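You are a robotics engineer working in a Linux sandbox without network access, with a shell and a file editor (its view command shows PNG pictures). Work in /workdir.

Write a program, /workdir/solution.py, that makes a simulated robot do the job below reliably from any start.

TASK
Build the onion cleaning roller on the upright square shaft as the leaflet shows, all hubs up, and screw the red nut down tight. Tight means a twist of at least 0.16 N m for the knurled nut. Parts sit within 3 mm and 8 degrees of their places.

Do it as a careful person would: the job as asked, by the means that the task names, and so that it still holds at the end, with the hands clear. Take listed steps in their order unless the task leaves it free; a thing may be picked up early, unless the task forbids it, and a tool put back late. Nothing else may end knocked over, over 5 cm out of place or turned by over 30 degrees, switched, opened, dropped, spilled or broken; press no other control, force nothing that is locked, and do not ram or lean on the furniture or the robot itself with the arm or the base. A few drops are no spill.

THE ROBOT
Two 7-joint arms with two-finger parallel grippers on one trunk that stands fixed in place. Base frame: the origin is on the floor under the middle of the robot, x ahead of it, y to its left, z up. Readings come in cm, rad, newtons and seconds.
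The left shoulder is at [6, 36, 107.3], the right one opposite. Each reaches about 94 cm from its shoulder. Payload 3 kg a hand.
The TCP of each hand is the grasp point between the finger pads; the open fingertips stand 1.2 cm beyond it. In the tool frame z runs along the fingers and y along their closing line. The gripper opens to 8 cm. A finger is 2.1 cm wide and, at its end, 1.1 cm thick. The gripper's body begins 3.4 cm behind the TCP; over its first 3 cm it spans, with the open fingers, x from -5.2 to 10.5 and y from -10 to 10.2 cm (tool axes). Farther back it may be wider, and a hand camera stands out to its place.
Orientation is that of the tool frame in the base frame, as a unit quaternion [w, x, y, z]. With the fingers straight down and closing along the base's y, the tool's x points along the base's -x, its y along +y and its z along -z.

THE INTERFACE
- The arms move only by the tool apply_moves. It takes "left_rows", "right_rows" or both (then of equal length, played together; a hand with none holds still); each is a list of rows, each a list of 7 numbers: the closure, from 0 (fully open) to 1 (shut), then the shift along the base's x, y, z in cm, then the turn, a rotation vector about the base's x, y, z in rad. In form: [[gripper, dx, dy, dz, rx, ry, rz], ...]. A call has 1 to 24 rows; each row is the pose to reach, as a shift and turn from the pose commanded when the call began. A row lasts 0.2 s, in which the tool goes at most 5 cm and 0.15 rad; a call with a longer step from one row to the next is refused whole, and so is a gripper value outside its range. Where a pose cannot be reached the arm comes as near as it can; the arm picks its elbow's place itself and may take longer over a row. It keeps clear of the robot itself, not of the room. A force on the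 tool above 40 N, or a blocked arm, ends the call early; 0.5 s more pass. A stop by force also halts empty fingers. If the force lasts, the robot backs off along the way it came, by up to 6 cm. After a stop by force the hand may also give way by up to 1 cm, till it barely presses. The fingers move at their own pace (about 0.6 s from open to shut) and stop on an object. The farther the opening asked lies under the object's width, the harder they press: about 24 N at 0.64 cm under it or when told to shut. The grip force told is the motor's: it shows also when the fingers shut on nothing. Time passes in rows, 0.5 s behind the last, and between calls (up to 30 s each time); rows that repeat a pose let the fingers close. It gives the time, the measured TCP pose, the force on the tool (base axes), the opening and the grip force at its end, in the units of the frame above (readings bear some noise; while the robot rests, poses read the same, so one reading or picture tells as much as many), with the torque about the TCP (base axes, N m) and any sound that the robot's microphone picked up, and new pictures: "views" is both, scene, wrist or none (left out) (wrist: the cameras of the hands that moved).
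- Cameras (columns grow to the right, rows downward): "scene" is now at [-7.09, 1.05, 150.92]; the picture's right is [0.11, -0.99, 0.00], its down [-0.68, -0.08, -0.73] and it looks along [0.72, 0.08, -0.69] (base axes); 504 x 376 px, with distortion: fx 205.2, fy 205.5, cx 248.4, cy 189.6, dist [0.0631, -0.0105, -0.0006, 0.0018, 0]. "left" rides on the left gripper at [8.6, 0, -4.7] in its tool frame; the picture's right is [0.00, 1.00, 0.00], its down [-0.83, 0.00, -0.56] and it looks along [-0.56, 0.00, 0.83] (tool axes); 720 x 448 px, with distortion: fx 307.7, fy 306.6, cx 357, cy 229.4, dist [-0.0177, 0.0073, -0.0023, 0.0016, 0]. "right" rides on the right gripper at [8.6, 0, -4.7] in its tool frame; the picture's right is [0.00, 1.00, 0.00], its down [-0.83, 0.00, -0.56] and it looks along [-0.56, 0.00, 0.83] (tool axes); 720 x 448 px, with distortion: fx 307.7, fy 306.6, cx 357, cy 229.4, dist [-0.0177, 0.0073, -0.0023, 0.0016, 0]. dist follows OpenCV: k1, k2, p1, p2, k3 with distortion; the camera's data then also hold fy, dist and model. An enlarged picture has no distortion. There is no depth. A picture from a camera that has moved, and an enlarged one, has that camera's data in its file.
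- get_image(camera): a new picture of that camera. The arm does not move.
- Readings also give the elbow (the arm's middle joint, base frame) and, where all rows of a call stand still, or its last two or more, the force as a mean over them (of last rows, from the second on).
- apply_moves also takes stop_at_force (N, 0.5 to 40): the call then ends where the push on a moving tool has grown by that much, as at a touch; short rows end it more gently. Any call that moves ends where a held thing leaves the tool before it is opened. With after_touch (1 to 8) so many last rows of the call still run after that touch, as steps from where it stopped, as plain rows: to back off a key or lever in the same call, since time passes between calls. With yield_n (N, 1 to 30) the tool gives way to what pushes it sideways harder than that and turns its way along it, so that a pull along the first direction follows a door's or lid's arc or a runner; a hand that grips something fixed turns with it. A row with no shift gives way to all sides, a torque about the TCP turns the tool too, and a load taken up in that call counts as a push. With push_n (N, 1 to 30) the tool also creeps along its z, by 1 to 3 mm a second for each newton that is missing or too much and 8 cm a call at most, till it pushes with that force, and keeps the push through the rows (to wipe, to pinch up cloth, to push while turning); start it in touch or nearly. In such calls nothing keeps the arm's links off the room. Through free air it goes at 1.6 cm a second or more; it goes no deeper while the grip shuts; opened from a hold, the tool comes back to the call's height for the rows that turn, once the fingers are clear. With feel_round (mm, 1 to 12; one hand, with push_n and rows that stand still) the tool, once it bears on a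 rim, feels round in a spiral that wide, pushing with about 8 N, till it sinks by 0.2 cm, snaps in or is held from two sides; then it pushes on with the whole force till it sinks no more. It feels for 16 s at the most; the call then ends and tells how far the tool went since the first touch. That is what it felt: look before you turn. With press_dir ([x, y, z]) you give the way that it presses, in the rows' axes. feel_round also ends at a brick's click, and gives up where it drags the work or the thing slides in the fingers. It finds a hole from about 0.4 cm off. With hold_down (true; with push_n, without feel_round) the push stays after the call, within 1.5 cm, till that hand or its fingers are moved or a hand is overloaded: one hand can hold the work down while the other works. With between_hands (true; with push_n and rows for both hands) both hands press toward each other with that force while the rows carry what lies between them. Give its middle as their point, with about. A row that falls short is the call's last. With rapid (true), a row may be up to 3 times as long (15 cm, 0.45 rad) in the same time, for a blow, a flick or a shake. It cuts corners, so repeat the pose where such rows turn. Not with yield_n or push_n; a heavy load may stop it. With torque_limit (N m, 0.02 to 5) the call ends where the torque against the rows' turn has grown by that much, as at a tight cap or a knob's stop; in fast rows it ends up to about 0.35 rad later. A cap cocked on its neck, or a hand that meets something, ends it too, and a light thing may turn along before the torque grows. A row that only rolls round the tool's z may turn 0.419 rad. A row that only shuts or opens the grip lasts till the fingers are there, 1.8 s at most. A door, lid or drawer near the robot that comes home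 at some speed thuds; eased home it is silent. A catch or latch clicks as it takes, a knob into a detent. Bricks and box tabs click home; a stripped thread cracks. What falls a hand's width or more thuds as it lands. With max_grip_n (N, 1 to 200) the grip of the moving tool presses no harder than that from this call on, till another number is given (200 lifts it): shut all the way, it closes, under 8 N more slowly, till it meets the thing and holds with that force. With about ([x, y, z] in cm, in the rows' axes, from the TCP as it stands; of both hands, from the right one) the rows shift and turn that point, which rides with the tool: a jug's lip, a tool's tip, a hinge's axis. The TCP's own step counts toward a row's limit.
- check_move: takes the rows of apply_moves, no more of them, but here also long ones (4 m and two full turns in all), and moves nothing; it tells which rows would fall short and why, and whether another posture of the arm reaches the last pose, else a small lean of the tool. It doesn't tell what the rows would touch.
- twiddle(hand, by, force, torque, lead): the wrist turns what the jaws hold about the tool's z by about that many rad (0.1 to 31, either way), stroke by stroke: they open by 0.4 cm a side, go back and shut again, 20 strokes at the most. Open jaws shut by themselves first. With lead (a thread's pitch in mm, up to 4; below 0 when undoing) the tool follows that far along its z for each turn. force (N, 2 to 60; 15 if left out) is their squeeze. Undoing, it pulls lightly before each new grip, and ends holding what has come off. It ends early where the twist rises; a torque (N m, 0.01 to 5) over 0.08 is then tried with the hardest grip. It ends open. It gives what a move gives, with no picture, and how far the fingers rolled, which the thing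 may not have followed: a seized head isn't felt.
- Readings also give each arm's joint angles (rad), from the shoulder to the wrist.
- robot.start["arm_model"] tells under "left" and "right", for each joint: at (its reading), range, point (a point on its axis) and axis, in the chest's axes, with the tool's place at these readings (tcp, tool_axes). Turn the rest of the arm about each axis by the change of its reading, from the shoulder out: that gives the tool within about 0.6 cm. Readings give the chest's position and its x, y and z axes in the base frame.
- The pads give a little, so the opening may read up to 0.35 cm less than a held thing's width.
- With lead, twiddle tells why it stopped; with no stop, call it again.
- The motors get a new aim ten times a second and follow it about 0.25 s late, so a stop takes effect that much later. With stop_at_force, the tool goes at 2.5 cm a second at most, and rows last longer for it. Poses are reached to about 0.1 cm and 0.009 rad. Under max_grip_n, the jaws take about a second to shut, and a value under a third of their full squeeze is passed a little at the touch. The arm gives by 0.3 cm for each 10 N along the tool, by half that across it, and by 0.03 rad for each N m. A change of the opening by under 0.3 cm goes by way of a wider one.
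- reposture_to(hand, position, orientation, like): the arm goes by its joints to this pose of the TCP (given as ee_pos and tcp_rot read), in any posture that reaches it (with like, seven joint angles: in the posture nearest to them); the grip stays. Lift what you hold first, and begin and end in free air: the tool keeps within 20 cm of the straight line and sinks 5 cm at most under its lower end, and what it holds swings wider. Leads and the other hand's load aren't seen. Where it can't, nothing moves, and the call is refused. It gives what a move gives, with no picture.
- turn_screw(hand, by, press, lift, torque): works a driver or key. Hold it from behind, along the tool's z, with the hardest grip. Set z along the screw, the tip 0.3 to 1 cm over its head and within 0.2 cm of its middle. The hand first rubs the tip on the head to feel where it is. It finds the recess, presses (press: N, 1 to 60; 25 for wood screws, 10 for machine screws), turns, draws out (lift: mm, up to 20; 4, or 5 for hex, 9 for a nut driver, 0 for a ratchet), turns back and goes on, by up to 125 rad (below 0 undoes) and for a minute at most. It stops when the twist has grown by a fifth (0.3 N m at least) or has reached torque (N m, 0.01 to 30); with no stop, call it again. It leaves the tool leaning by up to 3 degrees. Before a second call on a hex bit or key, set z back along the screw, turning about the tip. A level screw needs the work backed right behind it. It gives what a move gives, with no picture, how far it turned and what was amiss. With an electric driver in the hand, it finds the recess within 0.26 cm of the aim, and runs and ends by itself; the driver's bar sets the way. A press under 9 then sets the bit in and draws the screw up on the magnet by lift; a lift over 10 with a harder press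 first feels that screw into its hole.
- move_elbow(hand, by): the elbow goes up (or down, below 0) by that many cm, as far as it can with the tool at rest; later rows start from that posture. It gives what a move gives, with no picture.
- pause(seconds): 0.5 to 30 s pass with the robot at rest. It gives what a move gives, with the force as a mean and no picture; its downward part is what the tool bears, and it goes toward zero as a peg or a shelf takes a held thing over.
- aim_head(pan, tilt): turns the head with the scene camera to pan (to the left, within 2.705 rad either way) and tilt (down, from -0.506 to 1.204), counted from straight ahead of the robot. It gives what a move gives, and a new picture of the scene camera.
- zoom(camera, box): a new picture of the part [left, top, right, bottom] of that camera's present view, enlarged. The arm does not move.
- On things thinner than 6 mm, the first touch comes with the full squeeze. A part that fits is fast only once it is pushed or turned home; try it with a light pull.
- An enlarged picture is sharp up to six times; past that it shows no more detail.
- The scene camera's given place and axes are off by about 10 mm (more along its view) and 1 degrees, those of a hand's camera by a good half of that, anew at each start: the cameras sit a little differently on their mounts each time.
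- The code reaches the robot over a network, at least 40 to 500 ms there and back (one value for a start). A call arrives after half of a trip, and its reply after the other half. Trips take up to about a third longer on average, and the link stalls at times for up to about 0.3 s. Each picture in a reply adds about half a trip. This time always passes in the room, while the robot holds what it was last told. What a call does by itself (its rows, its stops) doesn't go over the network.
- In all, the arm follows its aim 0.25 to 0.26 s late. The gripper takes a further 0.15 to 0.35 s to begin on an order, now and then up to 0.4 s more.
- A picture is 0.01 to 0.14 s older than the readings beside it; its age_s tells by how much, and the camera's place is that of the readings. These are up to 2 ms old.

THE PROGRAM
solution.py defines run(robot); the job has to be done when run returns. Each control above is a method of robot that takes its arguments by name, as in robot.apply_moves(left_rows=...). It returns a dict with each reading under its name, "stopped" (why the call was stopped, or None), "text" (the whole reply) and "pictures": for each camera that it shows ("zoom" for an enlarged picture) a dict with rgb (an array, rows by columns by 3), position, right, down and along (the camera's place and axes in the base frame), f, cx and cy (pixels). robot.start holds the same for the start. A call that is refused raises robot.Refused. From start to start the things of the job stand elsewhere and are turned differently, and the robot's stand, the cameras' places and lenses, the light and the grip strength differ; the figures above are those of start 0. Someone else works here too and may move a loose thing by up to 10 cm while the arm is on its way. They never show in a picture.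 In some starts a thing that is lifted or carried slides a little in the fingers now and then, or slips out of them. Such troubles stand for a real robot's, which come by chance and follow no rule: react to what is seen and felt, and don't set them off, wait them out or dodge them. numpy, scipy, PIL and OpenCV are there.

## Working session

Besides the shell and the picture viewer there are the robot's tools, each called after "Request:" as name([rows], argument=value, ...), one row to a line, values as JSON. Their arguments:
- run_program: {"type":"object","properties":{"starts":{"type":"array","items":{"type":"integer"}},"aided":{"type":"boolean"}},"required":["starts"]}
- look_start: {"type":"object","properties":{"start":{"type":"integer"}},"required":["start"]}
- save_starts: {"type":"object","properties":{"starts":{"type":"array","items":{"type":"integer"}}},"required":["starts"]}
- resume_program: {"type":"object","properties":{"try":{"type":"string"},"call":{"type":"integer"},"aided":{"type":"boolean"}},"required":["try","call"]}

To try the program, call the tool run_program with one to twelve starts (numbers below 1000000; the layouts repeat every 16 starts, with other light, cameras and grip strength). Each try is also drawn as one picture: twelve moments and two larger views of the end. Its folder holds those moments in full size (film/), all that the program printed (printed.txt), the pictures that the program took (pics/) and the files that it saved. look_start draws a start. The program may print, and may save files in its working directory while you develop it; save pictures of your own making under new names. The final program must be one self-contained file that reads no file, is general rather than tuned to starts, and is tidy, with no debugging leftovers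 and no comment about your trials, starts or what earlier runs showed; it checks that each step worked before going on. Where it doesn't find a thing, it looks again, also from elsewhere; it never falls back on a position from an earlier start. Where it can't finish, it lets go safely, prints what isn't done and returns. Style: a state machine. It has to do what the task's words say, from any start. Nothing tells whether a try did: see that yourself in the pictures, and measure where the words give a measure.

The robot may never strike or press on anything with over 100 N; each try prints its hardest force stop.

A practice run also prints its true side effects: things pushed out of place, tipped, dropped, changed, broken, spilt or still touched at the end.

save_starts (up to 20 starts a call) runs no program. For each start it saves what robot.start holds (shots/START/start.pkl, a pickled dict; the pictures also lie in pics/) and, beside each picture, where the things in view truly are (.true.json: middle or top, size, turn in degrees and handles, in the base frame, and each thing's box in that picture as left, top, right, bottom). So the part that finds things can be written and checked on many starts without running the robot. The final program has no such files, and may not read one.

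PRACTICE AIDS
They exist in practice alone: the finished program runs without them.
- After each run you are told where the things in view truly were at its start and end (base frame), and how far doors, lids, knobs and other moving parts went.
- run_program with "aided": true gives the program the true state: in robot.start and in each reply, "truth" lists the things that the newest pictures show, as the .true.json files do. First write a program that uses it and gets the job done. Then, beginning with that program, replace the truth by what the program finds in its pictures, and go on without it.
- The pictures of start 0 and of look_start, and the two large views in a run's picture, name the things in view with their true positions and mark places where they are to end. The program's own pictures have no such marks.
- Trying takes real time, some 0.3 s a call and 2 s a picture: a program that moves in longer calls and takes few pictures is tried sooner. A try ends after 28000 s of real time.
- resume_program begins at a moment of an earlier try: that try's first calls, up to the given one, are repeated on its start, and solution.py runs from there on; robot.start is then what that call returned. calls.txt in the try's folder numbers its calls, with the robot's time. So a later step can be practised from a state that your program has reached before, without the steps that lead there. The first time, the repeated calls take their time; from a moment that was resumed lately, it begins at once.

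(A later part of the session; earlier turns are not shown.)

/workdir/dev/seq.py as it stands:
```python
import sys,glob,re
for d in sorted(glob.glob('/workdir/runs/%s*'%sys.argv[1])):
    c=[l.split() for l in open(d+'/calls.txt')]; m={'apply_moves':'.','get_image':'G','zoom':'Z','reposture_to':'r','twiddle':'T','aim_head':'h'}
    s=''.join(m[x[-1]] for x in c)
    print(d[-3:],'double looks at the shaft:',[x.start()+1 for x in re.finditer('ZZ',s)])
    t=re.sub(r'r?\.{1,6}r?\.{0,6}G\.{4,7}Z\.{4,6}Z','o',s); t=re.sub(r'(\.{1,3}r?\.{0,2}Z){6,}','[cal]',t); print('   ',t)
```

```bash
cd /workdir; python3 - <<'P'
import cv2,glob,numpy as np,os
ims=[]
for s,n in ((196,240),(201,45),(201,185),(202,49),(205,240)):
    fs=sorted(f for f in glob.glob(f'runs/036_start{s}/pics/*.png'))
    calls=[l.split() for l in open(f'runs/036_start{s}/calls.txt')]
    pic=[int(c[0]) for c in calls if c[-1] in('get_image','zoom')]
    rest=[f for f in fs if not os.path.basename(f).startswith('000')]
    print(s,len(pic),len(rest),os.path.basename(rest[0]),os.path.basename(rest[-1]))
    if len(pic)!=len(rest): continue
    k=pic.index(n)
    for j in (k-1,k+7):
        im=cv2.resize(cv2.imread(rest[j]),(288,180),interpolation=cv2.INTER_AREA); cv2.putText(im,f'{s}:{pic[j]}',(3,15),0,.5,(0,0,255),1); ims.append(im)
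if ims: cv2.imwrite('v/tmp.png',np.vstack([np.hstack(ims[0::2]),np.hstack(ims[1::2])]))
P
```

```text
196 72 72 005_zoom.png 362_zoom.png
201 79 79 005_zoom.png 396_zoom.png
201 79 79 005_zoom.png 396_zoom.png
202 72 72 005_zoom.png 364_zoom.png
205 71 71 005_zoom.png 366_zoom.png
```

View /workdir/v/tmp.png

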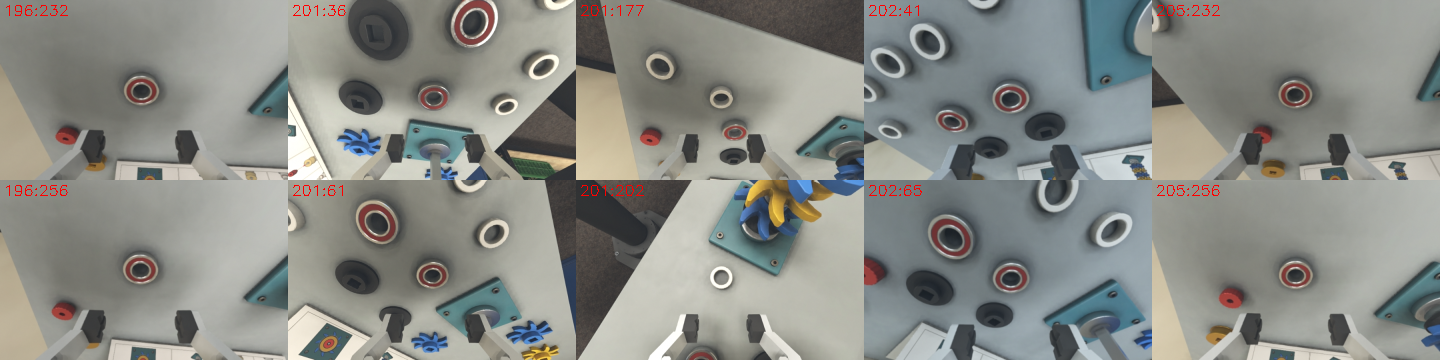

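```bash
cd /workdir; for d in runs/02[0-6]_* runs/03[235]_*; do [ -f $d/log.txt ] && awk -v d=$(basename $d) '/^ *[0-9]+ +[0-9.]+ [A-Z_]+ [0-9]/{st=$3" "$4" "$5" "$6} /FORCED/{f=1} /held thing left/{ if(!f) {print d, $1, st; } f=0}' $d/log.txt; done | grep -v "LAY\|FLIP\|TURN"
```

```text
020_start31 288 CARRY 13 white spacer
020_start32 65 CARRY 1 end flange
020_start40 124 CARRY 5 white spacer
020_start47 87 GRIP 2 blue star
020_start47 275 GRIP 12 ball bearing
025_start40 42 CARRY 0 ball bearing
025_start47 70 GRIP 1 end flange
025_start62 59 CARRY 2 blue star
025_start62 316 CARRY 11 end flange
026_start100 248 CARRY 13 white spacer
026_start104 147 CARRY 6 blue star
026_start106 43 GRIP 0 ball bearing
026_start106 64 GRIP 0 ball bearing
026_start106 102 CARRY 1 end flange
026_start106 317 CARRY 13 white spacer
026_start110 134 CARRY 6 blue star
026_start111 48 GRIP 0 ball bearing
026_start111 267 CARRY 11 end flange
032_start119 57 CARRY 1 end flange
032_start119 219 CARRY 8 yellow star
032_start119 339 CARRY 14 drive pulley
032_start121 41 CARRY 0 ball bearing
033_start125 123 CARRY 5 white spacer
033_start125 231 CARRY 10 blue star
033_start158 43 CARRY 1 end flange
```

Request:
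run_program(starts=[208,209,210,211,222,223,224,225,226,227,238,233])

```text
start 208: the program ran to its end; ended at 863 s after 293 calls; force stops 0; side effects: none; picture: runs/037_start208/film.png
truly, at the start (base frame, cm): ball bearing middle [69.4, -6.5, 74.6], turned -62.0 degrees; end flange middle [78.1, -7.4, 74.6], turned -111.0 degrees; blue star middle [62.5, 18.1, 74.9], turned -75.0 degrees; white spacer middle [62.4, -7.1, 74.5], turned -69.0 degrees; yellow star middle [63.0, 34.5, 74.9], turned -83.0 degrees; white spacer middle [63.8, -14.0, 74.5], turned -104.0 degrees; blue star middle [74.4, 34.0, 74.9], turned -77.0 degrees; white spacer middle [59.9, -19.5, 74.5], turned -85.0 degrees; yellow star middle [90.0, 32.0, 74.9], turned -78.0 degrees; white spacer middle [62.6, -27.0, 74.5], turned -94.0 degrees; blue star middle [77.3, 15.4, 74.9], turned -49.0 degrees; end flange middle [79.9, -16.9, 74.6], turned -96.0 degrees; ball bearing middle [72.1, -17.4, 74.6], turned -86.0 degrees; white spacer middle [66.7, -21.5, 74.5], turned -89.0 degrees; drive pulley middle [86.4, -28.0, 74.8], turned -63.0 degrees; knurled nut middle [76.0, -28.2, 74.8], turned 94.0 degrees
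truly, at the end (base frame, cm): ball bearing middle [67.5, 4.0, 77.0], turned -71.0 degrees; end flange middle [67.5, 4.0, 78.2], turned -90.0 degrees; blue star middle [67.5, 4.0, 79.8], turned -90.0 degrees; white spacer middle [67.5, 4.1, 81.2], turned -69.0 degrees; yellow star middle [67.5, 4.0, 82.7], turned -90.0 degrees; white spacer middle [67.4, 4.1, 84.1], turned -73.0 degrees; blue star middle [67.5, 4.0, 91.3], turned -90.0 degrees; white spacer middle [67.5, 4.0, 87.0], turned -63.0 degrees; yellow star middle [67.5, 4.0, 88.4], turned -90.0 degrees; white spacer middle [67.5, 4.0, 95.2], turned -72.0 degrees; blue star middle [67.5, 4.0, 85.5], turned -90.0 degrees; end flange middle [67.5, 4.0, 92.8], turned -89.0 degrees; ball bearing middle [67.5, 4.0, 94.1], turned -65.0 degrees; white spacer middle [67.5, 4.1, 89.9], turned -70.0 degrees; drive pulley middle [67.5, 4.0, 96.6], turned -90.0 degrees; knurled nut middle [67.5, 4.0, 98.2], turned 118.0 degrees

start 209: the program ran to its end; ended at 898 s after 293 calls; force stops 0; side effects: none; picture: runs/037_start209/film.png
truly, at the start (base frame, cm): ball bearing middle [69.9, -9.9, 74.6], turned -73.0 degrees; end flange middle [78.5, -5.0, 74.6], turned -112.0 degrees; blue star middle [61.8, 18.7, 74.9], turned -81.0 degrees; white spacer middle [63.8, -7.5, 74.5], turned -80.0 degrees; yellow star middle [61.7, 32.5, 74.9], turned -75.0 degrees; white spacer middle [62.3, -14.7, 74.5], turned -89.0 degrees; blue star middle [73.0, 32.6, 74.9], turned -81.0 degrees; white spacer middle [59.7, -20.8, 74.5], turned -88.0 degrees; yellow star middle [85.9, 35.3, 74.9], turned -78.0 degrees; white spacer middle [62.9, -26.8, 74.5], turned -122.0 degrees; blue star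 middle [73.9, 17.1, 74.9], turned -82.0 degrees; end flange middle [81.4, -14.7, 74.6], turned -81.0 degrees; ball bearing middle [69.9, -19.4, 74.6], turned -76.0 degrees; white spacer middle [69.1, -28.5, 74.5], turned -102.0 degrees; drive pulley middle [89.9, -25.6, 74.8], turned -50.0 degrees; knurled nut middle [75.0, -25.6, 74.8], turned 100.0 degrees
truly, at the end (base frame, cm): ball bearing middle [67.5, 4.0, 77.0], turned -39.0 degrees; end flange middle [67.5, 4.0, 78.2], turned -91.0 degrees; blue star middle [67.5, 4.0, 85.5], turned -90.0 degrees; yellow star middle [67.5, 4.0, 82.7], turned -90.0 degrees; white spacer middle [67.5, 4.0, 84.1], turned -66.0 degrees; blue star middle [67.5, 4.0, 91.3], turned -90.0 degrees; white spacer middle [67.5, 4.0, 87.0], turned -66.0 degrees; yellow star middle [67.5, 4.0, 88.4], turned -91.0 degrees; white spacer middle [67.5, 4.0, 89.9], turned -99.0 degrees; blue star middle [67.5, 4.0, 79.8], turned -90.0 degrees; end flange middle [67.5, 4.0, 92.8], turned -90.0 degrees; ball bearing middle [67.5, 4.0, 94.1], turned -53.0 degrees; white spacer middle [67.5, 4.0, 95.2], turned -79.0 degrees; drive pulley middle [67.5, 4.0, 96.6], turned -90.0 degrees; knurled nut middle [67.5, 4.0, 98.2], turned 121.0 degrees

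start 210: the program ran to its end; ended at 1109 s after 347 calls; force stops 0; side effects: none; picture: runs/037_start210/film.png
truly, at the start (base frame, cm): ball bearing middle [68.1, -8.8, 74.6], turned -98.0 degrees; end flange middle [81.1, -8.5, 74.6], turned -105.0 degrees; blue star middle [62.2, 16.7, 74.9], turned -69.0 degrees; white spacer middle [58.6, -6.9, 74.5], turned -102.0 degrees; yellow star middle [63.3, 31.2, 74.9], turned -76.0 degrees; white spacer middle [59.8, -14.9, 74.5], turned -92.0 degrees; blue star middle [75.0, 31.0, 74.9], turned -75.0 degrees; white spacer middle [62.3, -20.2, 74.5], turned -113.0 degrees; yellow star middle [89.3, 32.8, 74.9], turned -64.0 degrees; white spacer middle [59.0, -28.6, 74.5], turned -102.0 degrees; blue star middle [75.9, 17.9, 74.9], turned -85.0 degrees; end flange middle [79.1, -17.8, 74.6], turned -93.0 degrees; ball bearing middle [70.2, -15.3, 74.6], turned -75.0 degrees; white spacer middle [66.2, -26.8, 74.5], turned -108.0 degrees; drive pulley middle [84.8, -25.9, 74.8], turned -65.0 degrees; knurled nut middle [75.4, -27.5, 74.8], turned 122.0 degrees
truly, at the end (base frame, cm): ball bearing middle [67.5, 4.0, 77.0], turned -105.0 degrees; end flange middle [67.5, 4.0, 78.2], turned -90.0 degrees; blue star middle [67.5, 4.0, 79.8], turned -90.0 degrees; white spacer middle [67.4, 4.0, 81.2], turned -102.0 degrees; yellow star middle [67.5, 4.0, 82.7], turned -90.0 degrees; white spacer middle [67.5, 4.0, 84.1], turned -71.0 degrees; blue star middle [67.5, 4.0, 91.3], turned -90.0 degrees; white spacer middle [67.5, 4.0, 87.0], turned -93.0 degrees; yellow star middle [67.5, 4.0, 88.4], turned -90.0 degrees; white spacer middle [67.6, 4.0, 95.2], turned -79.0 degrees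; blue star middle [67.5, 4.0, 85.5], turned 180.0 degrees; end flange middle [67.5, 4.0, 92.8], turned -90.0 degrees; ball bearing middle [67.5, 4.0, 94.1], turned -38.0 degrees; white spacer middle [67.5, 4.0, 89.9], turned -72.0 degrees; drive pulley middle [67.5, 4.0, 96.6], turned 0.0 degrees; knurled nut middle [67.5, 4.0, 98.2], turned 144.0 degrees

start 211: the program ran to its end; ended at 986 s after 297 calls; force stops 0; side effects: none; picture: runs/037_start211/film.png
truly, at the start (base frame, cm): ball bearing middle [68.7, -8.1, 74.6], turned -83.0 degrees; end flange middle [77.9, -6.3, 74.6], turned -124.0 degrees; blue star middle [63.8, 18.6, 74.9], turned -83.0 degrees; white spacer middle [58.3, -3.1, 74.5], turned -87.0 degrees; yellow star middle [62.8, 31.3, 74.9], turned -97.0 degrees; white spacer middle [60.6, -9.0, 74.5], turned -91.0 degrees; blue star middle [75.8, 32.9, 74.9], turned -86.0 degrees; white spacer middle [58.9, -15.8, 74.5], turned -84.0 degrees; yellow star middle [92.2, 29.9, 74.9], turned -89.0 degrees; white spacer middle [61.8, -25.0, 74.5], turned -81.0 degrees; blue star middle [80.3, 21.4, 74.9], turned -82.0 degrees; end flange middle [77.9, -17.4, 74.6], turned -120.0 degrees; ball bearing middle [69.6, -16.1, 74.6], turned -102.0 degrees; white spacer middle [69.2, -26.8, 74.5], turned -125.0 degrees; drive pulley middle [91.6, -26.3, 74.8], turned -104.0 degrees; knurled nut middle [75.3, -27.8, 74.8], turned 54.0 degrees
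truly, at the end (base frame, cm): ball bearing middle [67.5, 4.0, 77.0], turned -68.0 degrees; end flange middle [67.5, 4.0, 78.2], turned -90.0 degrees; blue star middle [67.5, 4.0, 79.8], turned -90.0 degrees; yellow star middle [67.5, 4.1, 82.7], turned -89.0 degrees; white spacer middle [67.5, 4.0, 84.1], turned -92.0 degrees; blue star middle [67.5, 4.0, 91.3], turned -90.0 degrees; white spacer middle [67.5, 4.0, 87.0], turned -61.0 degrees; yellow star middle [67.5, 4.0, 88.4], turned -90.0 degrees; white spacer middle [67.5, 4.0, 89.9], turned -59.0 degrees; blue star middle [67.5, 4.1, 85.5], turned -90.0 degrees; end flange middle [67.5, 4.0, 92.8], turned -90.0 degrees; ball bearing middle [67.5, 4.1, 94.1], turned -79.0 degrees; white spacer middle [67.4, 4.0, 95.2], turned -102.0 degrees; drive pulley middle [67.5, 4.0, 96.6], turned -90.0 degrees; knurled nut middle [67.5, 4.0, 98.2], turned 78.0 degrees

start 222: the program ran to its end; ended at 1492 s after 428 calls; force stops 2, the hardest at 40 N; side effects: none; picture: runs/037_start222/film.png
truly, at the start (base frame, cm): ball bearing middle [62.8, -30.9, 74.6], turned -138.0 degrees; end flange middle [54.2, -25.4, 74.6], turned -162.0 degrees; blue star middle [77.7, -13.8, 74.9], turned -171.0 degrees; white spacer middle [54.5, -15.1, 74.5], turned 172.0 degrees; yellow star middle [90.2, -11.4, 74.9], turned -164.0 degrees; white spacer middle [48.1, -10.7, 74.5], turned 163.0 degrees; blue star middle [91.9, -25.3, 74.9], turned -162.0 degrees; white spacer middle [40.9, -8.5, 74.5], turned -168.0 degrees; yellow star middle [92.8, -43.6, 74.9], turned -179.0 degrees; white spacer middle [31.8, -10.9, 74.5], turned 169.0 degrees; blue star middle [80.9, -28.7, 74.9],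 turned 180.0 degrees; end flange middle [44.2, -27.2, 74.6], turned -161.0 degrees; ball bearing middle [44.0, -17.8, 74.6], turned -173.0 degrees; white spacer middle [37.4, -17.7, 74.5], turned 169.0 degrees; drive pulley middle [33.9, -38.4, 74.8], turned 167.0 degrees; knurled nut middle [36.0, -25.7, 74.8], turned -6.0 degrees
truly, at the end (base frame, cm): ball bearing middle [64.0, -17.5, 77.0], turned -112.0 degrees; end flange middle [64.0, -17.5, 78.2], turned 180.0 degrees; blue star middle [64.0, -17.5, 79.8], turned -179.0 degrees; white spacer middle [64.1, -17.5, 81.2], turned 169.0 degrees; yellow star middle [64.0, -17.5, 82.7], turned 180.0 degrees; white spacer middle [64.0, -17.5, 84.1], turned 176.0 degrees; blue star middle [64.0, -17.5, 91.3], turned -90.0 degrees; yellow star middle [64.0, -17.5, 88.4], turned 180.0 degrees; white spacer middle [64.0, -17.5, 95.2], turned 170.0 degrees; blue star middle [64.0, -17.5, 85.5], turned 180.0 degrees; end flange middle [64.0, -17.5, 92.8], turned 179.0 degrees; ball bearing middle [64.0, -17.5, 94.1], turned -172.0 degrees; drive pulley middle [64.0, -17.5, 96.6], turned -180.0 degrees; knurled nut middle [64.0, -17.5, 98.2], turned -48.0 degrees; leaflet middle [64.4, -48.0, 87.3], turned 173.0 degrees

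start 223: the program ran to its end; ended at 950 s after 317 calls; force stops 0; side effects: none; picture: runs/037_start223/film.png
truly, at the start (base frame, cm): ball bearing middle [69.3, 2.6, 74.6], turned -80.0 degrees; end flange middle [80.1, 7.8, 74.6], turned -104.0 degrees; blue star middle [63.0, 27.5, 74.9], turned -75.0 degrees; white spacer middle [61.0, 3.9, 74.5], turned -94.0 degrees; yellow star middle [63.6, 39.0, 74.9], turned -98.0 degrees; white spacer middle [58.9, -2.2, 74.5], turned -103.0 degrees; blue star middle [75.5, 41.2, 74.9], turned -85.0 degrees; white spacer middle [58.4, -9.5, 74.5], turned -86.0 degrees; yellow star middle [90.3, 43.8, 74.9], turned -68.0 degrees; white spacer middle [59.2, -18.6, 74.5], turned -91.0 degrees; blue star middle [74.9, 25.1, 74.9], turned -97.0 degrees; end flange middle [78.1, -4.6, 74.6], turned -112.0 degrees; ball bearing middle [70.5, -9.1, 74.6], turned -96.0 degrees; white spacer middle [68.5, -16.4, 74.5], turned -115.0 degrees; drive pulley middle [86.5, -18.1, 74.8], turned -88.0 degrees; knurled nut middle [74.4, -17.7, 74.8], turned 86.0 degrees
truly, at the end (base frame, cm): ball bearing middle [67.5, 14.0, 77.0], turned -79.0 degrees; end flange middle [67.5, 14.0, 78.2], turned -90.0 degrees; blue star middle [67.5, 14.0, 85.5], turned -90.0 degrees; white spacer middle [67.5, 14.0, 81.2], turned -72.0 degrees; yellow star middle [67.5, 14.0, 82.7], turned -180.0 degrees; white spacer middle [67.5, 14.0, 84.1], turned 10.0 degrees; blue star middle [67.5, 14.0, 91.3], turned -90.0 degrees; white spacer middle [67.5, 14.0, 87.0], turned -64.0 degrees; yellow star middle [67.5, 14.0, 88.4], turned -90.0 degrees; blue star middle [67.5, 14.0, 79.8], turned -90.0 degrees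; end flange middle [67.5, 14.0, 92.8], turned -89.0 degrees; ball bearing middle [67.4, 14.0, 94.1], turned -73.0 degrees; white spacer middle [67.4, 14.0, 89.9], turned -72.0 degrees; drive pulley middle [67.5, 14.0, 96.6], turned -90.0 degrees; knurled nut middle [67.5, 14.0, 98.2], turned 132.0 degrees

start 224: the program ran to its end; ended at 1012 s after 327 calls; force stops 0; side effects: none; picture: runs/037_start224/film.png
truly, at the start (base frame, cm): ball bearing middle [69.4, -6.5, 74.6], turned -62.0 degrees; end flange middle [78.1, -7.4, 74.6], turned -111.0 degrees; blue star middle [62.5, 18.1, 74.9], turned -75.0 degrees; white spacer middle [62.4, -7.1, 74.5], turned -69.0 degrees; yellow star middle [63.0, 34.5, 74.9], turned -83.0 degrees; white spacer middle [63.8, -14.0, 74.5], turned -104.0 degrees; blue star middle [74.4, 34.0, 74.9], turned -77.0 degrees; white spacer middle [59.9, -19.5, 74.5], turned -85.0 degrees; yellow star middle [90.0, 32.0, 74.9], turned -78.0 degrees; white spacer middle [62.6, -27.0, 74.5], turned -94.0 degrees; blue star middle [77.3, 15.4, 74.9], turned -49.0 degrees; end flange middle [79.9, -16.9, 74.6], turned -96.0 degrees; ball bearing middle [72.1, -17.4, 74.6], turned -86.0 degrees; white spacer middle [66.7, -21.5, 74.5], turned -89.0 degrees; drive pulley middle [86.4, -28.0, 74.8], turned -63.0 degrees; knurled nut middle [76.0, -28.2, 74.8], turned 94.0 degrees
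truly, at the end (base frame, cm): ball bearing middle [67.5, 4.0, 77.0], turned -62.0 degrees; end flange middle [67.5, 4.0, 78.2], turned -90.0 degrees; blue star middle [67.5, 4.0, 79.8], turned -90.0 degrees; white spacer middle [67.5, 4.1, 81.2], turned -73.0 degrees; yellow star middle [67.5, 4.1, 82.7], turned -90.0 degrees; white spacer middle [67.5, 4.0, 84.1], turned -81.0 degrees; blue star middle [67.5, 4.0, 91.3], turned -90.0 degrees; white spacer middle [67.5, 4.1, 87.0], turned -63.0 degrees; yellow star middle [67.5, 4.0, 88.4], turned -90.0 degrees; white spacer middle [67.5, 4.0, 95.2], turned -72.0 degrees; blue star middle [67.5, 4.0, 85.5], turned -90.0 degrees; end flange middle [67.5, 4.0, 92.8], turned -90.0 degrees; ball bearing middle [67.5, 4.0, 94.1], turned -64.0 degrees; white spacer middle [67.5, 4.0, 89.9], turned -75.0 degrees; drive pulley middle [67.5, 4.0, 96.6], turned -90.0 degrees; knurled nut middle [67.5, 4.0, 98.2], turned 119.0 degrees

start 225: the program ran to its end; ended at 990 s after 298 calls; force stops 0; side effects: none; picture: runs/037_start225/film.png
truly, at the start (base frame, cm): ball bearing middle [69.9, -9.9, 74.6], turned -73.0 degrees; end flange middle [78.5, -5.0, 74.6], turned -112.0 degrees; blue star middle [61.8, 18.7, 74.9], turned -81.0 degrees; white spacer middle [63.8, -7.5, 74.5], turned -80.0 degrees; yellow star middle [61.7, 32.5, 74.9], turned -75.0 degrees; white spacer middle [62.3, -14.7, 74.5], turned -89.0 degrees; blue star middle [73.0, 32.6, 74.9], turned -81.0 degrees; white spacer middle [59.7, -20.8, 74.5], turned -88.0 degrees; yellow star middle [85.9, 35.3, 74.9], turned -78.0 degrees; white spacer middle [62.9, -26.8, 74.5], turned -122.0 degrees; blue star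 middle [73.9, 17.1, 74.9], turned -82.0 degrees; end flange middle [81.4, -14.7, 74.6], turned -81.0 degrees; ball bearing middle [69.9, -19.4, 74.6], turned -76.0 degrees; white spacer middle [69.1, -28.5, 74.5], turned -102.0 degrees; drive pulley middle [89.9, -25.6, 74.8], turned -50.0 degrees; knurled nut middle [75.0, -25.6, 74.8], turned 100.0 degrees
truly, at the end (base frame, cm): ball bearing middle [67.5, 4.0, 77.0], turned -48.0 degrees; end flange middle [67.5, 4.0, 78.2], turned -91.0 degrees; blue star middle [67.5, 4.0, 85.5], turned -90.0 degrees; white spacer middle [67.5, 4.0, 81.2], turned -80.0 degrees; yellow star middle [67.5, 4.0, 82.7], turned -90.0 degrees; white spacer middle [67.5, 4.0, 84.1], turned -66.0 degrees; blue star middle [67.5, 4.0, 91.3], turned -90.0 degrees; white spacer middle [67.4, 4.0, 87.0], turned -75.0 degrees; yellow star middle [67.5, 4.0, 88.4], turned -90.0 degrees; white spacer middle [67.5, 4.0, 89.9], turned -101.0 degrees; blue star middle [67.5, 4.0, 79.8], turned -91.0 degrees; end flange middle [67.5, 4.0, 92.8], turned -90.0 degrees; ball bearing middle [67.5, 4.0, 94.1], turned -53.0 degrees; white spacer middle [67.6, 4.0, 95.2], turned -101.0 degrees; drive pulley middle [67.5, 4.0, 96.6], turned -91.0 degrees; knurled nut middle [67.5, 4.0, 98.2], turned 123.0 degrees

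start 226: the program ran to its end; ended at 898 s after 295 calls; force stops 0; side effects: none; picture: runs/037_start226/film.png
truly, at the start (base frame, cm): ball bearing middle [68.1, -8.7, 74.6], turned -98.0 degrees; end flange middle [81.1, -8.5, 74.6], turned -105.0 degrees; blue star middle [62.2, 16.7, 74.9], turned -69.0 degrees; white spacer middle [58.6, -6.9, 74.5], turned -102.0 degrees; yellow star middle [63.3, 31.2, 74.9], turned -76.0 degrees; white spacer middle [59.8, -14.9, 74.5], turned -92.0 degrees; blue star middle [75.0, 31.0, 74.9], turned -75.0 degrees; white spacer middle [62.3, -20.2, 74.5], turned -113.0 degrees; yellow star middle [89.3, 32.8, 74.9], turned -64.0 degrees; white spacer middle [59.0, -28.5, 74.5], turned -102.0 degrees; blue star middle [75.9, 17.9, 74.9], turned -85.0 degrees; end flange middle [79.1, -17.8, 74.6], turned -93.0 degrees; ball bearing middle [70.2, -15.2, 74.6], turned -75.0 degrees; white spacer middle [66.2, -26.8, 74.5], turned -108.0 degrees; drive pulley middle [84.8, -25.9, 74.8], turned -65.0 degrees; knurled nut middle [75.4, -27.4, 74.8], turned 122.0 degrees
truly, at the end (base frame, cm): ball bearing middle [67.5, 4.0, 77.0], turned -112.0 degrees; end flange middle [67.4, 4.0, 78.2], turned -90.0 degrees; blue star middle [67.5, 4.1, 79.8], turned -90.0 degrees; yellow star middle [67.5, 4.0, 82.7], turned -90.0 degrees; white spacer middle [67.5, 4.0, 84.1], turned -71.0 degrees; blue star middle [67.5, 4.0, 91.3], turned -91.0 degrees; white spacer middle [67.5, 4.0, 87.0], turned -93.0 degrees; yellow star middle [67.5, 4.0, 88.4], turned -90.0 degrees; white spacer middle [67.5, 4.1, 95.2], turned -80.0 degrees; blue star middle [67.5, 4.0, 85.5], turned -90.0 degrees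; end flange middle [67.5, 4.0, 92.8], turned -90.0 degrees; ball bearing middle [67.5, 4.1, 94.1], turned -52.0 degrees; white spacer middle [67.5, 4.0, 89.9], turned -85.0 degrees; drive pulley middle [67.5, 4.0, 96.6], turned 0.0 degrees; knurled nut middle [67.5, 4.0, 98.2], turned 147.0 degrees

start 227: the program ran to its end; ended at 930 s after 316 calls; force stops 0; side effects: none; picture: runs/037_start227/film.png
truly, at the start (base frame, cm): ball bearing middle [68.7, -8.1, 74.6], turned -83.0 degrees; end flange middle [77.9, -6.3, 74.6], turned -124.0 degrees; blue star middle [63.8, 18.6, 74.9], turned -83.0 degrees; white spacer middle [58.3, -3.1, 74.5], turned -87.0 degrees; yellow star middle [62.8, 31.3, 74.9], turned -97.0 degrees; white spacer middle [60.6, -9.0, 74.5], turned -91.0 degrees; blue star middle [75.8, 32.9, 74.9], turned -86.0 degrees; white spacer middle [58.9, -15.8, 74.5], turned -84.0 degrees; yellow star middle [92.2, 29.9, 74.9], turned -89.0 degrees; white spacer middle [61.8, -25.0, 74.5], turned -81.0 degrees; blue star middle [80.3, 21.4, 74.9], turned -82.0 degrees; end flange middle [77.9, -17.4, 74.6], turned -120.0 degrees; ball bearing middle [69.6, -16.1, 74.6], turned -102.0 degrees; white spacer middle [69.2, -26.8, 74.5], turned -125.0 degrees; drive pulley middle [91.6, -26.3, 74.8], turned -104.0 degrees; knurled nut middle [75.3, -27.8, 74.8], turned 54.0 degrees
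truly, at the end (base frame, cm): ball bearing middle [67.5, 4.0, 77.0], turned -83.0 degrees; end flange middle [67.5, 4.0, 78.2], turned -90.0 degrees; blue star middle [67.5, 4.1, 79.8], turned -90.0 degrees; white spacer middle [67.5, 4.0, 81.2], turned -86.0 degrees; yellow star middle [67.5, 4.0, 82.7], turned -90.0 degrees; white spacer middle [67.5, 4.0, 84.1], turned -94.0 degrees; blue star middle [67.5, 4.0, 91.3], turned -87.0 degrees; white spacer middle [67.5, 4.1, 87.0], turned -62.0 degrees; yellow star middle [67.5, 4.0, 88.4], turned -90.0 degrees; white spacer middle [67.5, 4.0, 89.9], turned -59.0 degrees; blue star middle [67.5, 4.1, 85.5], turned -90.0 degrees; end flange middle [67.5, 4.1, 92.8], turned -90.0 degrees; ball bearing middle [67.5, 4.0, 94.1], turned -80.0 degrees; white spacer middle [67.5, 4.0, 95.2], turned -103.0 degrees; drive pulley middle [67.5, 4.0, 96.6], turned -90.0 degrees; knurled nut middle [67.5, 4.0, 98.2], turned 75.0 degrees

start 238: the program ran to its end; ended at 1374 s after 347 calls; force stops 1, the hardest at 40 N; side effects: none; picture: runs/037_start238/film.png
truly, at the start (base frame, cm): ball bearing middle [62.8, -30.9, 74.6], turned -138.0 degrees; end flange middle [54.2, -25.4, 74.6], turned -162.0 degrees; blue star middle [77.7, -13.8, 74.9], turned -171.0 degrees; white spacer middle [54.5, -15.1, 74.5], turned 172.0 degrees; yellow star middle [90.2, -11.4, 74.9], turned -164.0 degrees; white spacer middle [48.1, -10.7, 74.5], turned 163.0 degrees; blue star middle [91.9, -25.3, 74.9], turned -162.0 degrees; white spacer middle [40.9, -8.5, 74.5], turned -168.0 degrees; yellow star middle [92.8, -43.6, 74.9], turned -179.0 degrees; white spacer middle [31.8, -10.9, 74.5],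 turned 169.0 degrees; blue star middle [80.9, -28.7, 74.9], turned 180.0 degrees; end flange middle [44.2, -27.2, 74.6], turned -161.0 degrees; ball bearing middle [44.0, -17.8, 74.6], turned -173.0 degrees; white spacer middle [37.4, -17.7, 74.5], turned 169.0 degrees; drive pulley middle [33.9, -38.4, 74.8], turned 167.0 degrees; knurled nut middle [36.0, -25.7, 74.8], turned -6.0 degrees
truly, at the end (base frame, cm): ball bearing middle [64.0, -17.5, 77.0], turned -101.0 degrees; end flange middle [64.0, -17.5, 78.2], turned -179.0 degrees; blue star middle [64.0, -17.5, 79.8], turned -179.0 degrees; white spacer middle [64.0, -17.5, 81.2], turned 172.0 degrees; yellow star middle [64.0, -17.5, 82.7], turned -180.0 degrees; white spacer middle [64.0, -17.5, 84.1], turned 164.0 degrees; blue star middle [64.0, -17.5, 91.3], turned -90.0 degrees; yellow star middle [64.0, -17.5, 88.4], turned 180.0 degrees; blue star middle [64.0, -17.5, 85.5], turned -180.0 degrees; end flange middle [64.0, -17.5, 92.8], turned -179.0 degrees; ball bearing middle [64.0, -17.5, 94.1], turned -173.0 degrees; drive pulley middle [64.0, -17.5, 96.6], turned 180.0 degrees; knurled nut middle [64.0, -17.5, 98.2], turned -40.0 degrees; leaflet middle [63.5, -48.4, 87.3], turned 175.0 degrees

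start 233: the program ran to its end; ended at 1037 s after 333 calls; force stops 0; side effects: none; picture: runs/037_start233/film.png
truly, at the start (base frame, cm): ball bearing middle [70.5, -7.1, 74.6], turned -86.0 degrees; end flange middle [80.3, -3.9, 74.6], turned -87.0 degrees; blue star middle [62.5, 16.7, 74.9], turned -78.0 degrees; white spacer middle [60.4, -8.0, 74.5], turned -89.0 degrees; yellow star middle [62.7, 28.5, 74.9], turned -89.0 degrees; white spacer middle [59.8, -14.2, 74.5], turned -99.0 degrees; blue star middle [74.6, 30.0, 74.9], turned -94.0 degrees; white spacer middle [63.2, -20.4, 74.5], turned -65.0 degrees; yellow star middle [91.6, 34.3, 74.9], turned -75.0 degrees; white spacer middle [60.7, -28.2, 74.5], turned -83.0 degrees; blue star middle [81.0, 7.2, 74.9], turned -68.0 degrees; end flange middle [77.8, -13.4, 74.6], turned -80.0 degrees; ball bearing middle [69.2, -16.3, 74.6], turned -81.0 degrees; white spacer middle [76.2, -22.8, 74.5], turned -94.0 degrees; drive pulley middle [86.0, -26.0, 74.8], turned -63.0 degrees; knurled nut middle [74.4, -29.6, 74.8], turned 67.0 degrees
truly, at the end (base frame, cm): ball bearing middle [67.6, 4.0, 77.0], turned -80.0 degrees; end flange middle [67.5, 4.0, 78.2], turned -91.0 degrees; blue star middle [67.5, 4.0, 79.8], turned -91.0 degrees; white spacer middle [67.4, 4.0, 81.2], turned -87.0 degrees; yellow star middle [67.5, 4.0, 82.7], turned -90.0 degrees; white spacer middle [67.5, 4.0, 84.1], turned -75.0 degrees; blue star middle [67.5, 4.0, 91.3], turned -89.0 degrees; white spacer middle [67.5, 4.0, 87.0], turned -42.0 degrees; yellow star middle [67.5, 4.0, 88.4], turned -90.0 degrees; white spacer middle [67.5, 4.0, 95.2], turned -61.0 degrees; blue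 star middle [67.5, 4.0, 85.5], turned -90.0 degrees; end flange middle [67.5, 4.0, 92.8], turned -90.0 degrees; ball bearing middle [67.5, 4.0, 94.1], turned -59.0 degrees; white spacer middle [67.5, 4.0, 89.9], turned -73.0 degrees; drive pulley middle [67.5, 4.0, 96.6], turned 0.0 degrees; knurled nut middle [67.5, 4.0, 98.2], turned 96.0 degrees
```

```bash
cd /workdir && md5sum solution.py && python3 dev/seq.py 037; ls; ls runs 2>/dev/null | tail -5
```

```text
bb1cd6ea8332c267d2f3cea5e5261c13  solution.py
208 double looks at the shaft: []
    [cal].G.G[cal].Goooo...Gooooooooooo.G.....Z...TTT..Z..
209 double looks at the shaft: []
    [cal].G.G[cal].Gooooooooooooooo.G.....Z.....TTT..Z..
210 double looks at the shaft: [61, 64, 267, 270]
    [cal].G.G[cal].Go.G........ZZ.ZZ.G...G.Gooooooooooo.G........ZZ.ZZ.G...G.Gooo..r..G.....Z..TTT..Z..
211 double looks at the shaft: []
    [cal]..G.G[cal].Gooooooooooooooo.G.....Z...TTT..Z..
222 double looks at the shaft: [361, 364, 381, 384]
    [cal].G.G.G..G.......Goooo.r...G.........Gooo..Go....G.G.........G.....GGG.........G.....GGG.........G.....GGG.........G.....G.........Gooo.G......G.....Z.......Zo.Go.G.......ZZ.ZZ.G.G.G.G.......ZZ.ZZ..G.G.Go.G.....Z.....TTT..Z..
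223 double looks at the shaft: []
    [cal].G.G[cal]..Gooooooo...G..Gooooooo.....Go..r...G.....Z......TTT..Z..
224 double looks at the shaft: [119, 122]
    [cal]..G.G[cal].Goooo...G......G.G.......ZZ.ZZ.G.G....Gooooooooooo.G.....Z...TTT..Z..
225 double looks at the shaft: []
    [cal].G.G[cal].Gooooo...G.....Z.......Zooooooooo.G.....Z.....TTT..Z..
226 double looks at the shaft: []
    [cal].G.G[cal].Gooooooooooooooo..r..G.....Z...TTT..Z..
227 double looks at the shaft: [142, 145]
    [cal].G.G[cal].Goooooo...G........ZZ.ZZ.G.G....Gooooooooo.G.....Z..TTT..Z..
233 double looks at the shaft: [65, 68]
    [cal].G.G[cal].Go.G........ZZ.ZZ.G...G.Gooooooooooooo..G......Go.G.....Z...TTT..Z..
238 double looks at the shaft: []
    [cal].G.G.Goooo....G.........Goooo.r...G.G.........G.....GGG.........G.....GGG.........G.....G.........Gooooooo.G.....Z......TTT..Z..
build.sh
dev
mont.py
pics
runs
shots
solution.py
src
start0
v
037_start225
037_start226
037_start227
037_start233
037_start238
```

```bash
cd /workdir && ls runs/037_start222 runs/037_start238; cat dev/seq.py; grep -n -i "stop\|force" runs/037_start222/calls.txt | head -30; head -20 runs/037_start222/calls.txt
```

```text
runs/037_start222:
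calls.txt
film
film.png
pics
printed.txt
solution.py

runs/037_start238:
calls.txt
film
film.png
pics
printed.txt
solution.py
import sys,glob,re
for d in sorted(glob.glob('/workdir/runs/%s*'%sys.argv[1])):
    c=[l.split() for l in open(d+'/calls.txt')]; m={'apply_moves':'.','get_image':'G','zoom':'Z','reposture_to':'r','twiddle':'T','aim_head':'h'}
    s=''.join(m[x[-1]] for x in c)
    print(d[-3:],'double looks at the shaft:',[x.start()+1 for x in re.finditer('ZZ',s)])
    t=re.sub(r'r?\.{1,6}r?\.{0,6}G\.{4,7}Z\.{4,6}Z','o',s); t=re.sub(r'(\.{1,3}r?\.{0,2}Z){6,}','[cal]',t); print('   ',t)
1 14.7 s apply_moves
2 16.5 s apply_moves
3 19.9 s apply_moves
4 20.0 s zoom
5 23.9 s apply_moves
6 23.9 s zoom
7 28.5 s apply_moves
8 28.6 s zoom
9 34.7 s apply_moves
10 34.7 s zoom
11 40.7 s apply_moves
12 40.8 s zoom
13 44.8 s apply_moves
14 44.9 s zoom
15 49.5 s apply_moves
16 49.5 s get_image
17 54.5 s apply_moves
18 54.5 s get_image
19 59.8 s apply_moves
20 59.9 s get_image
```

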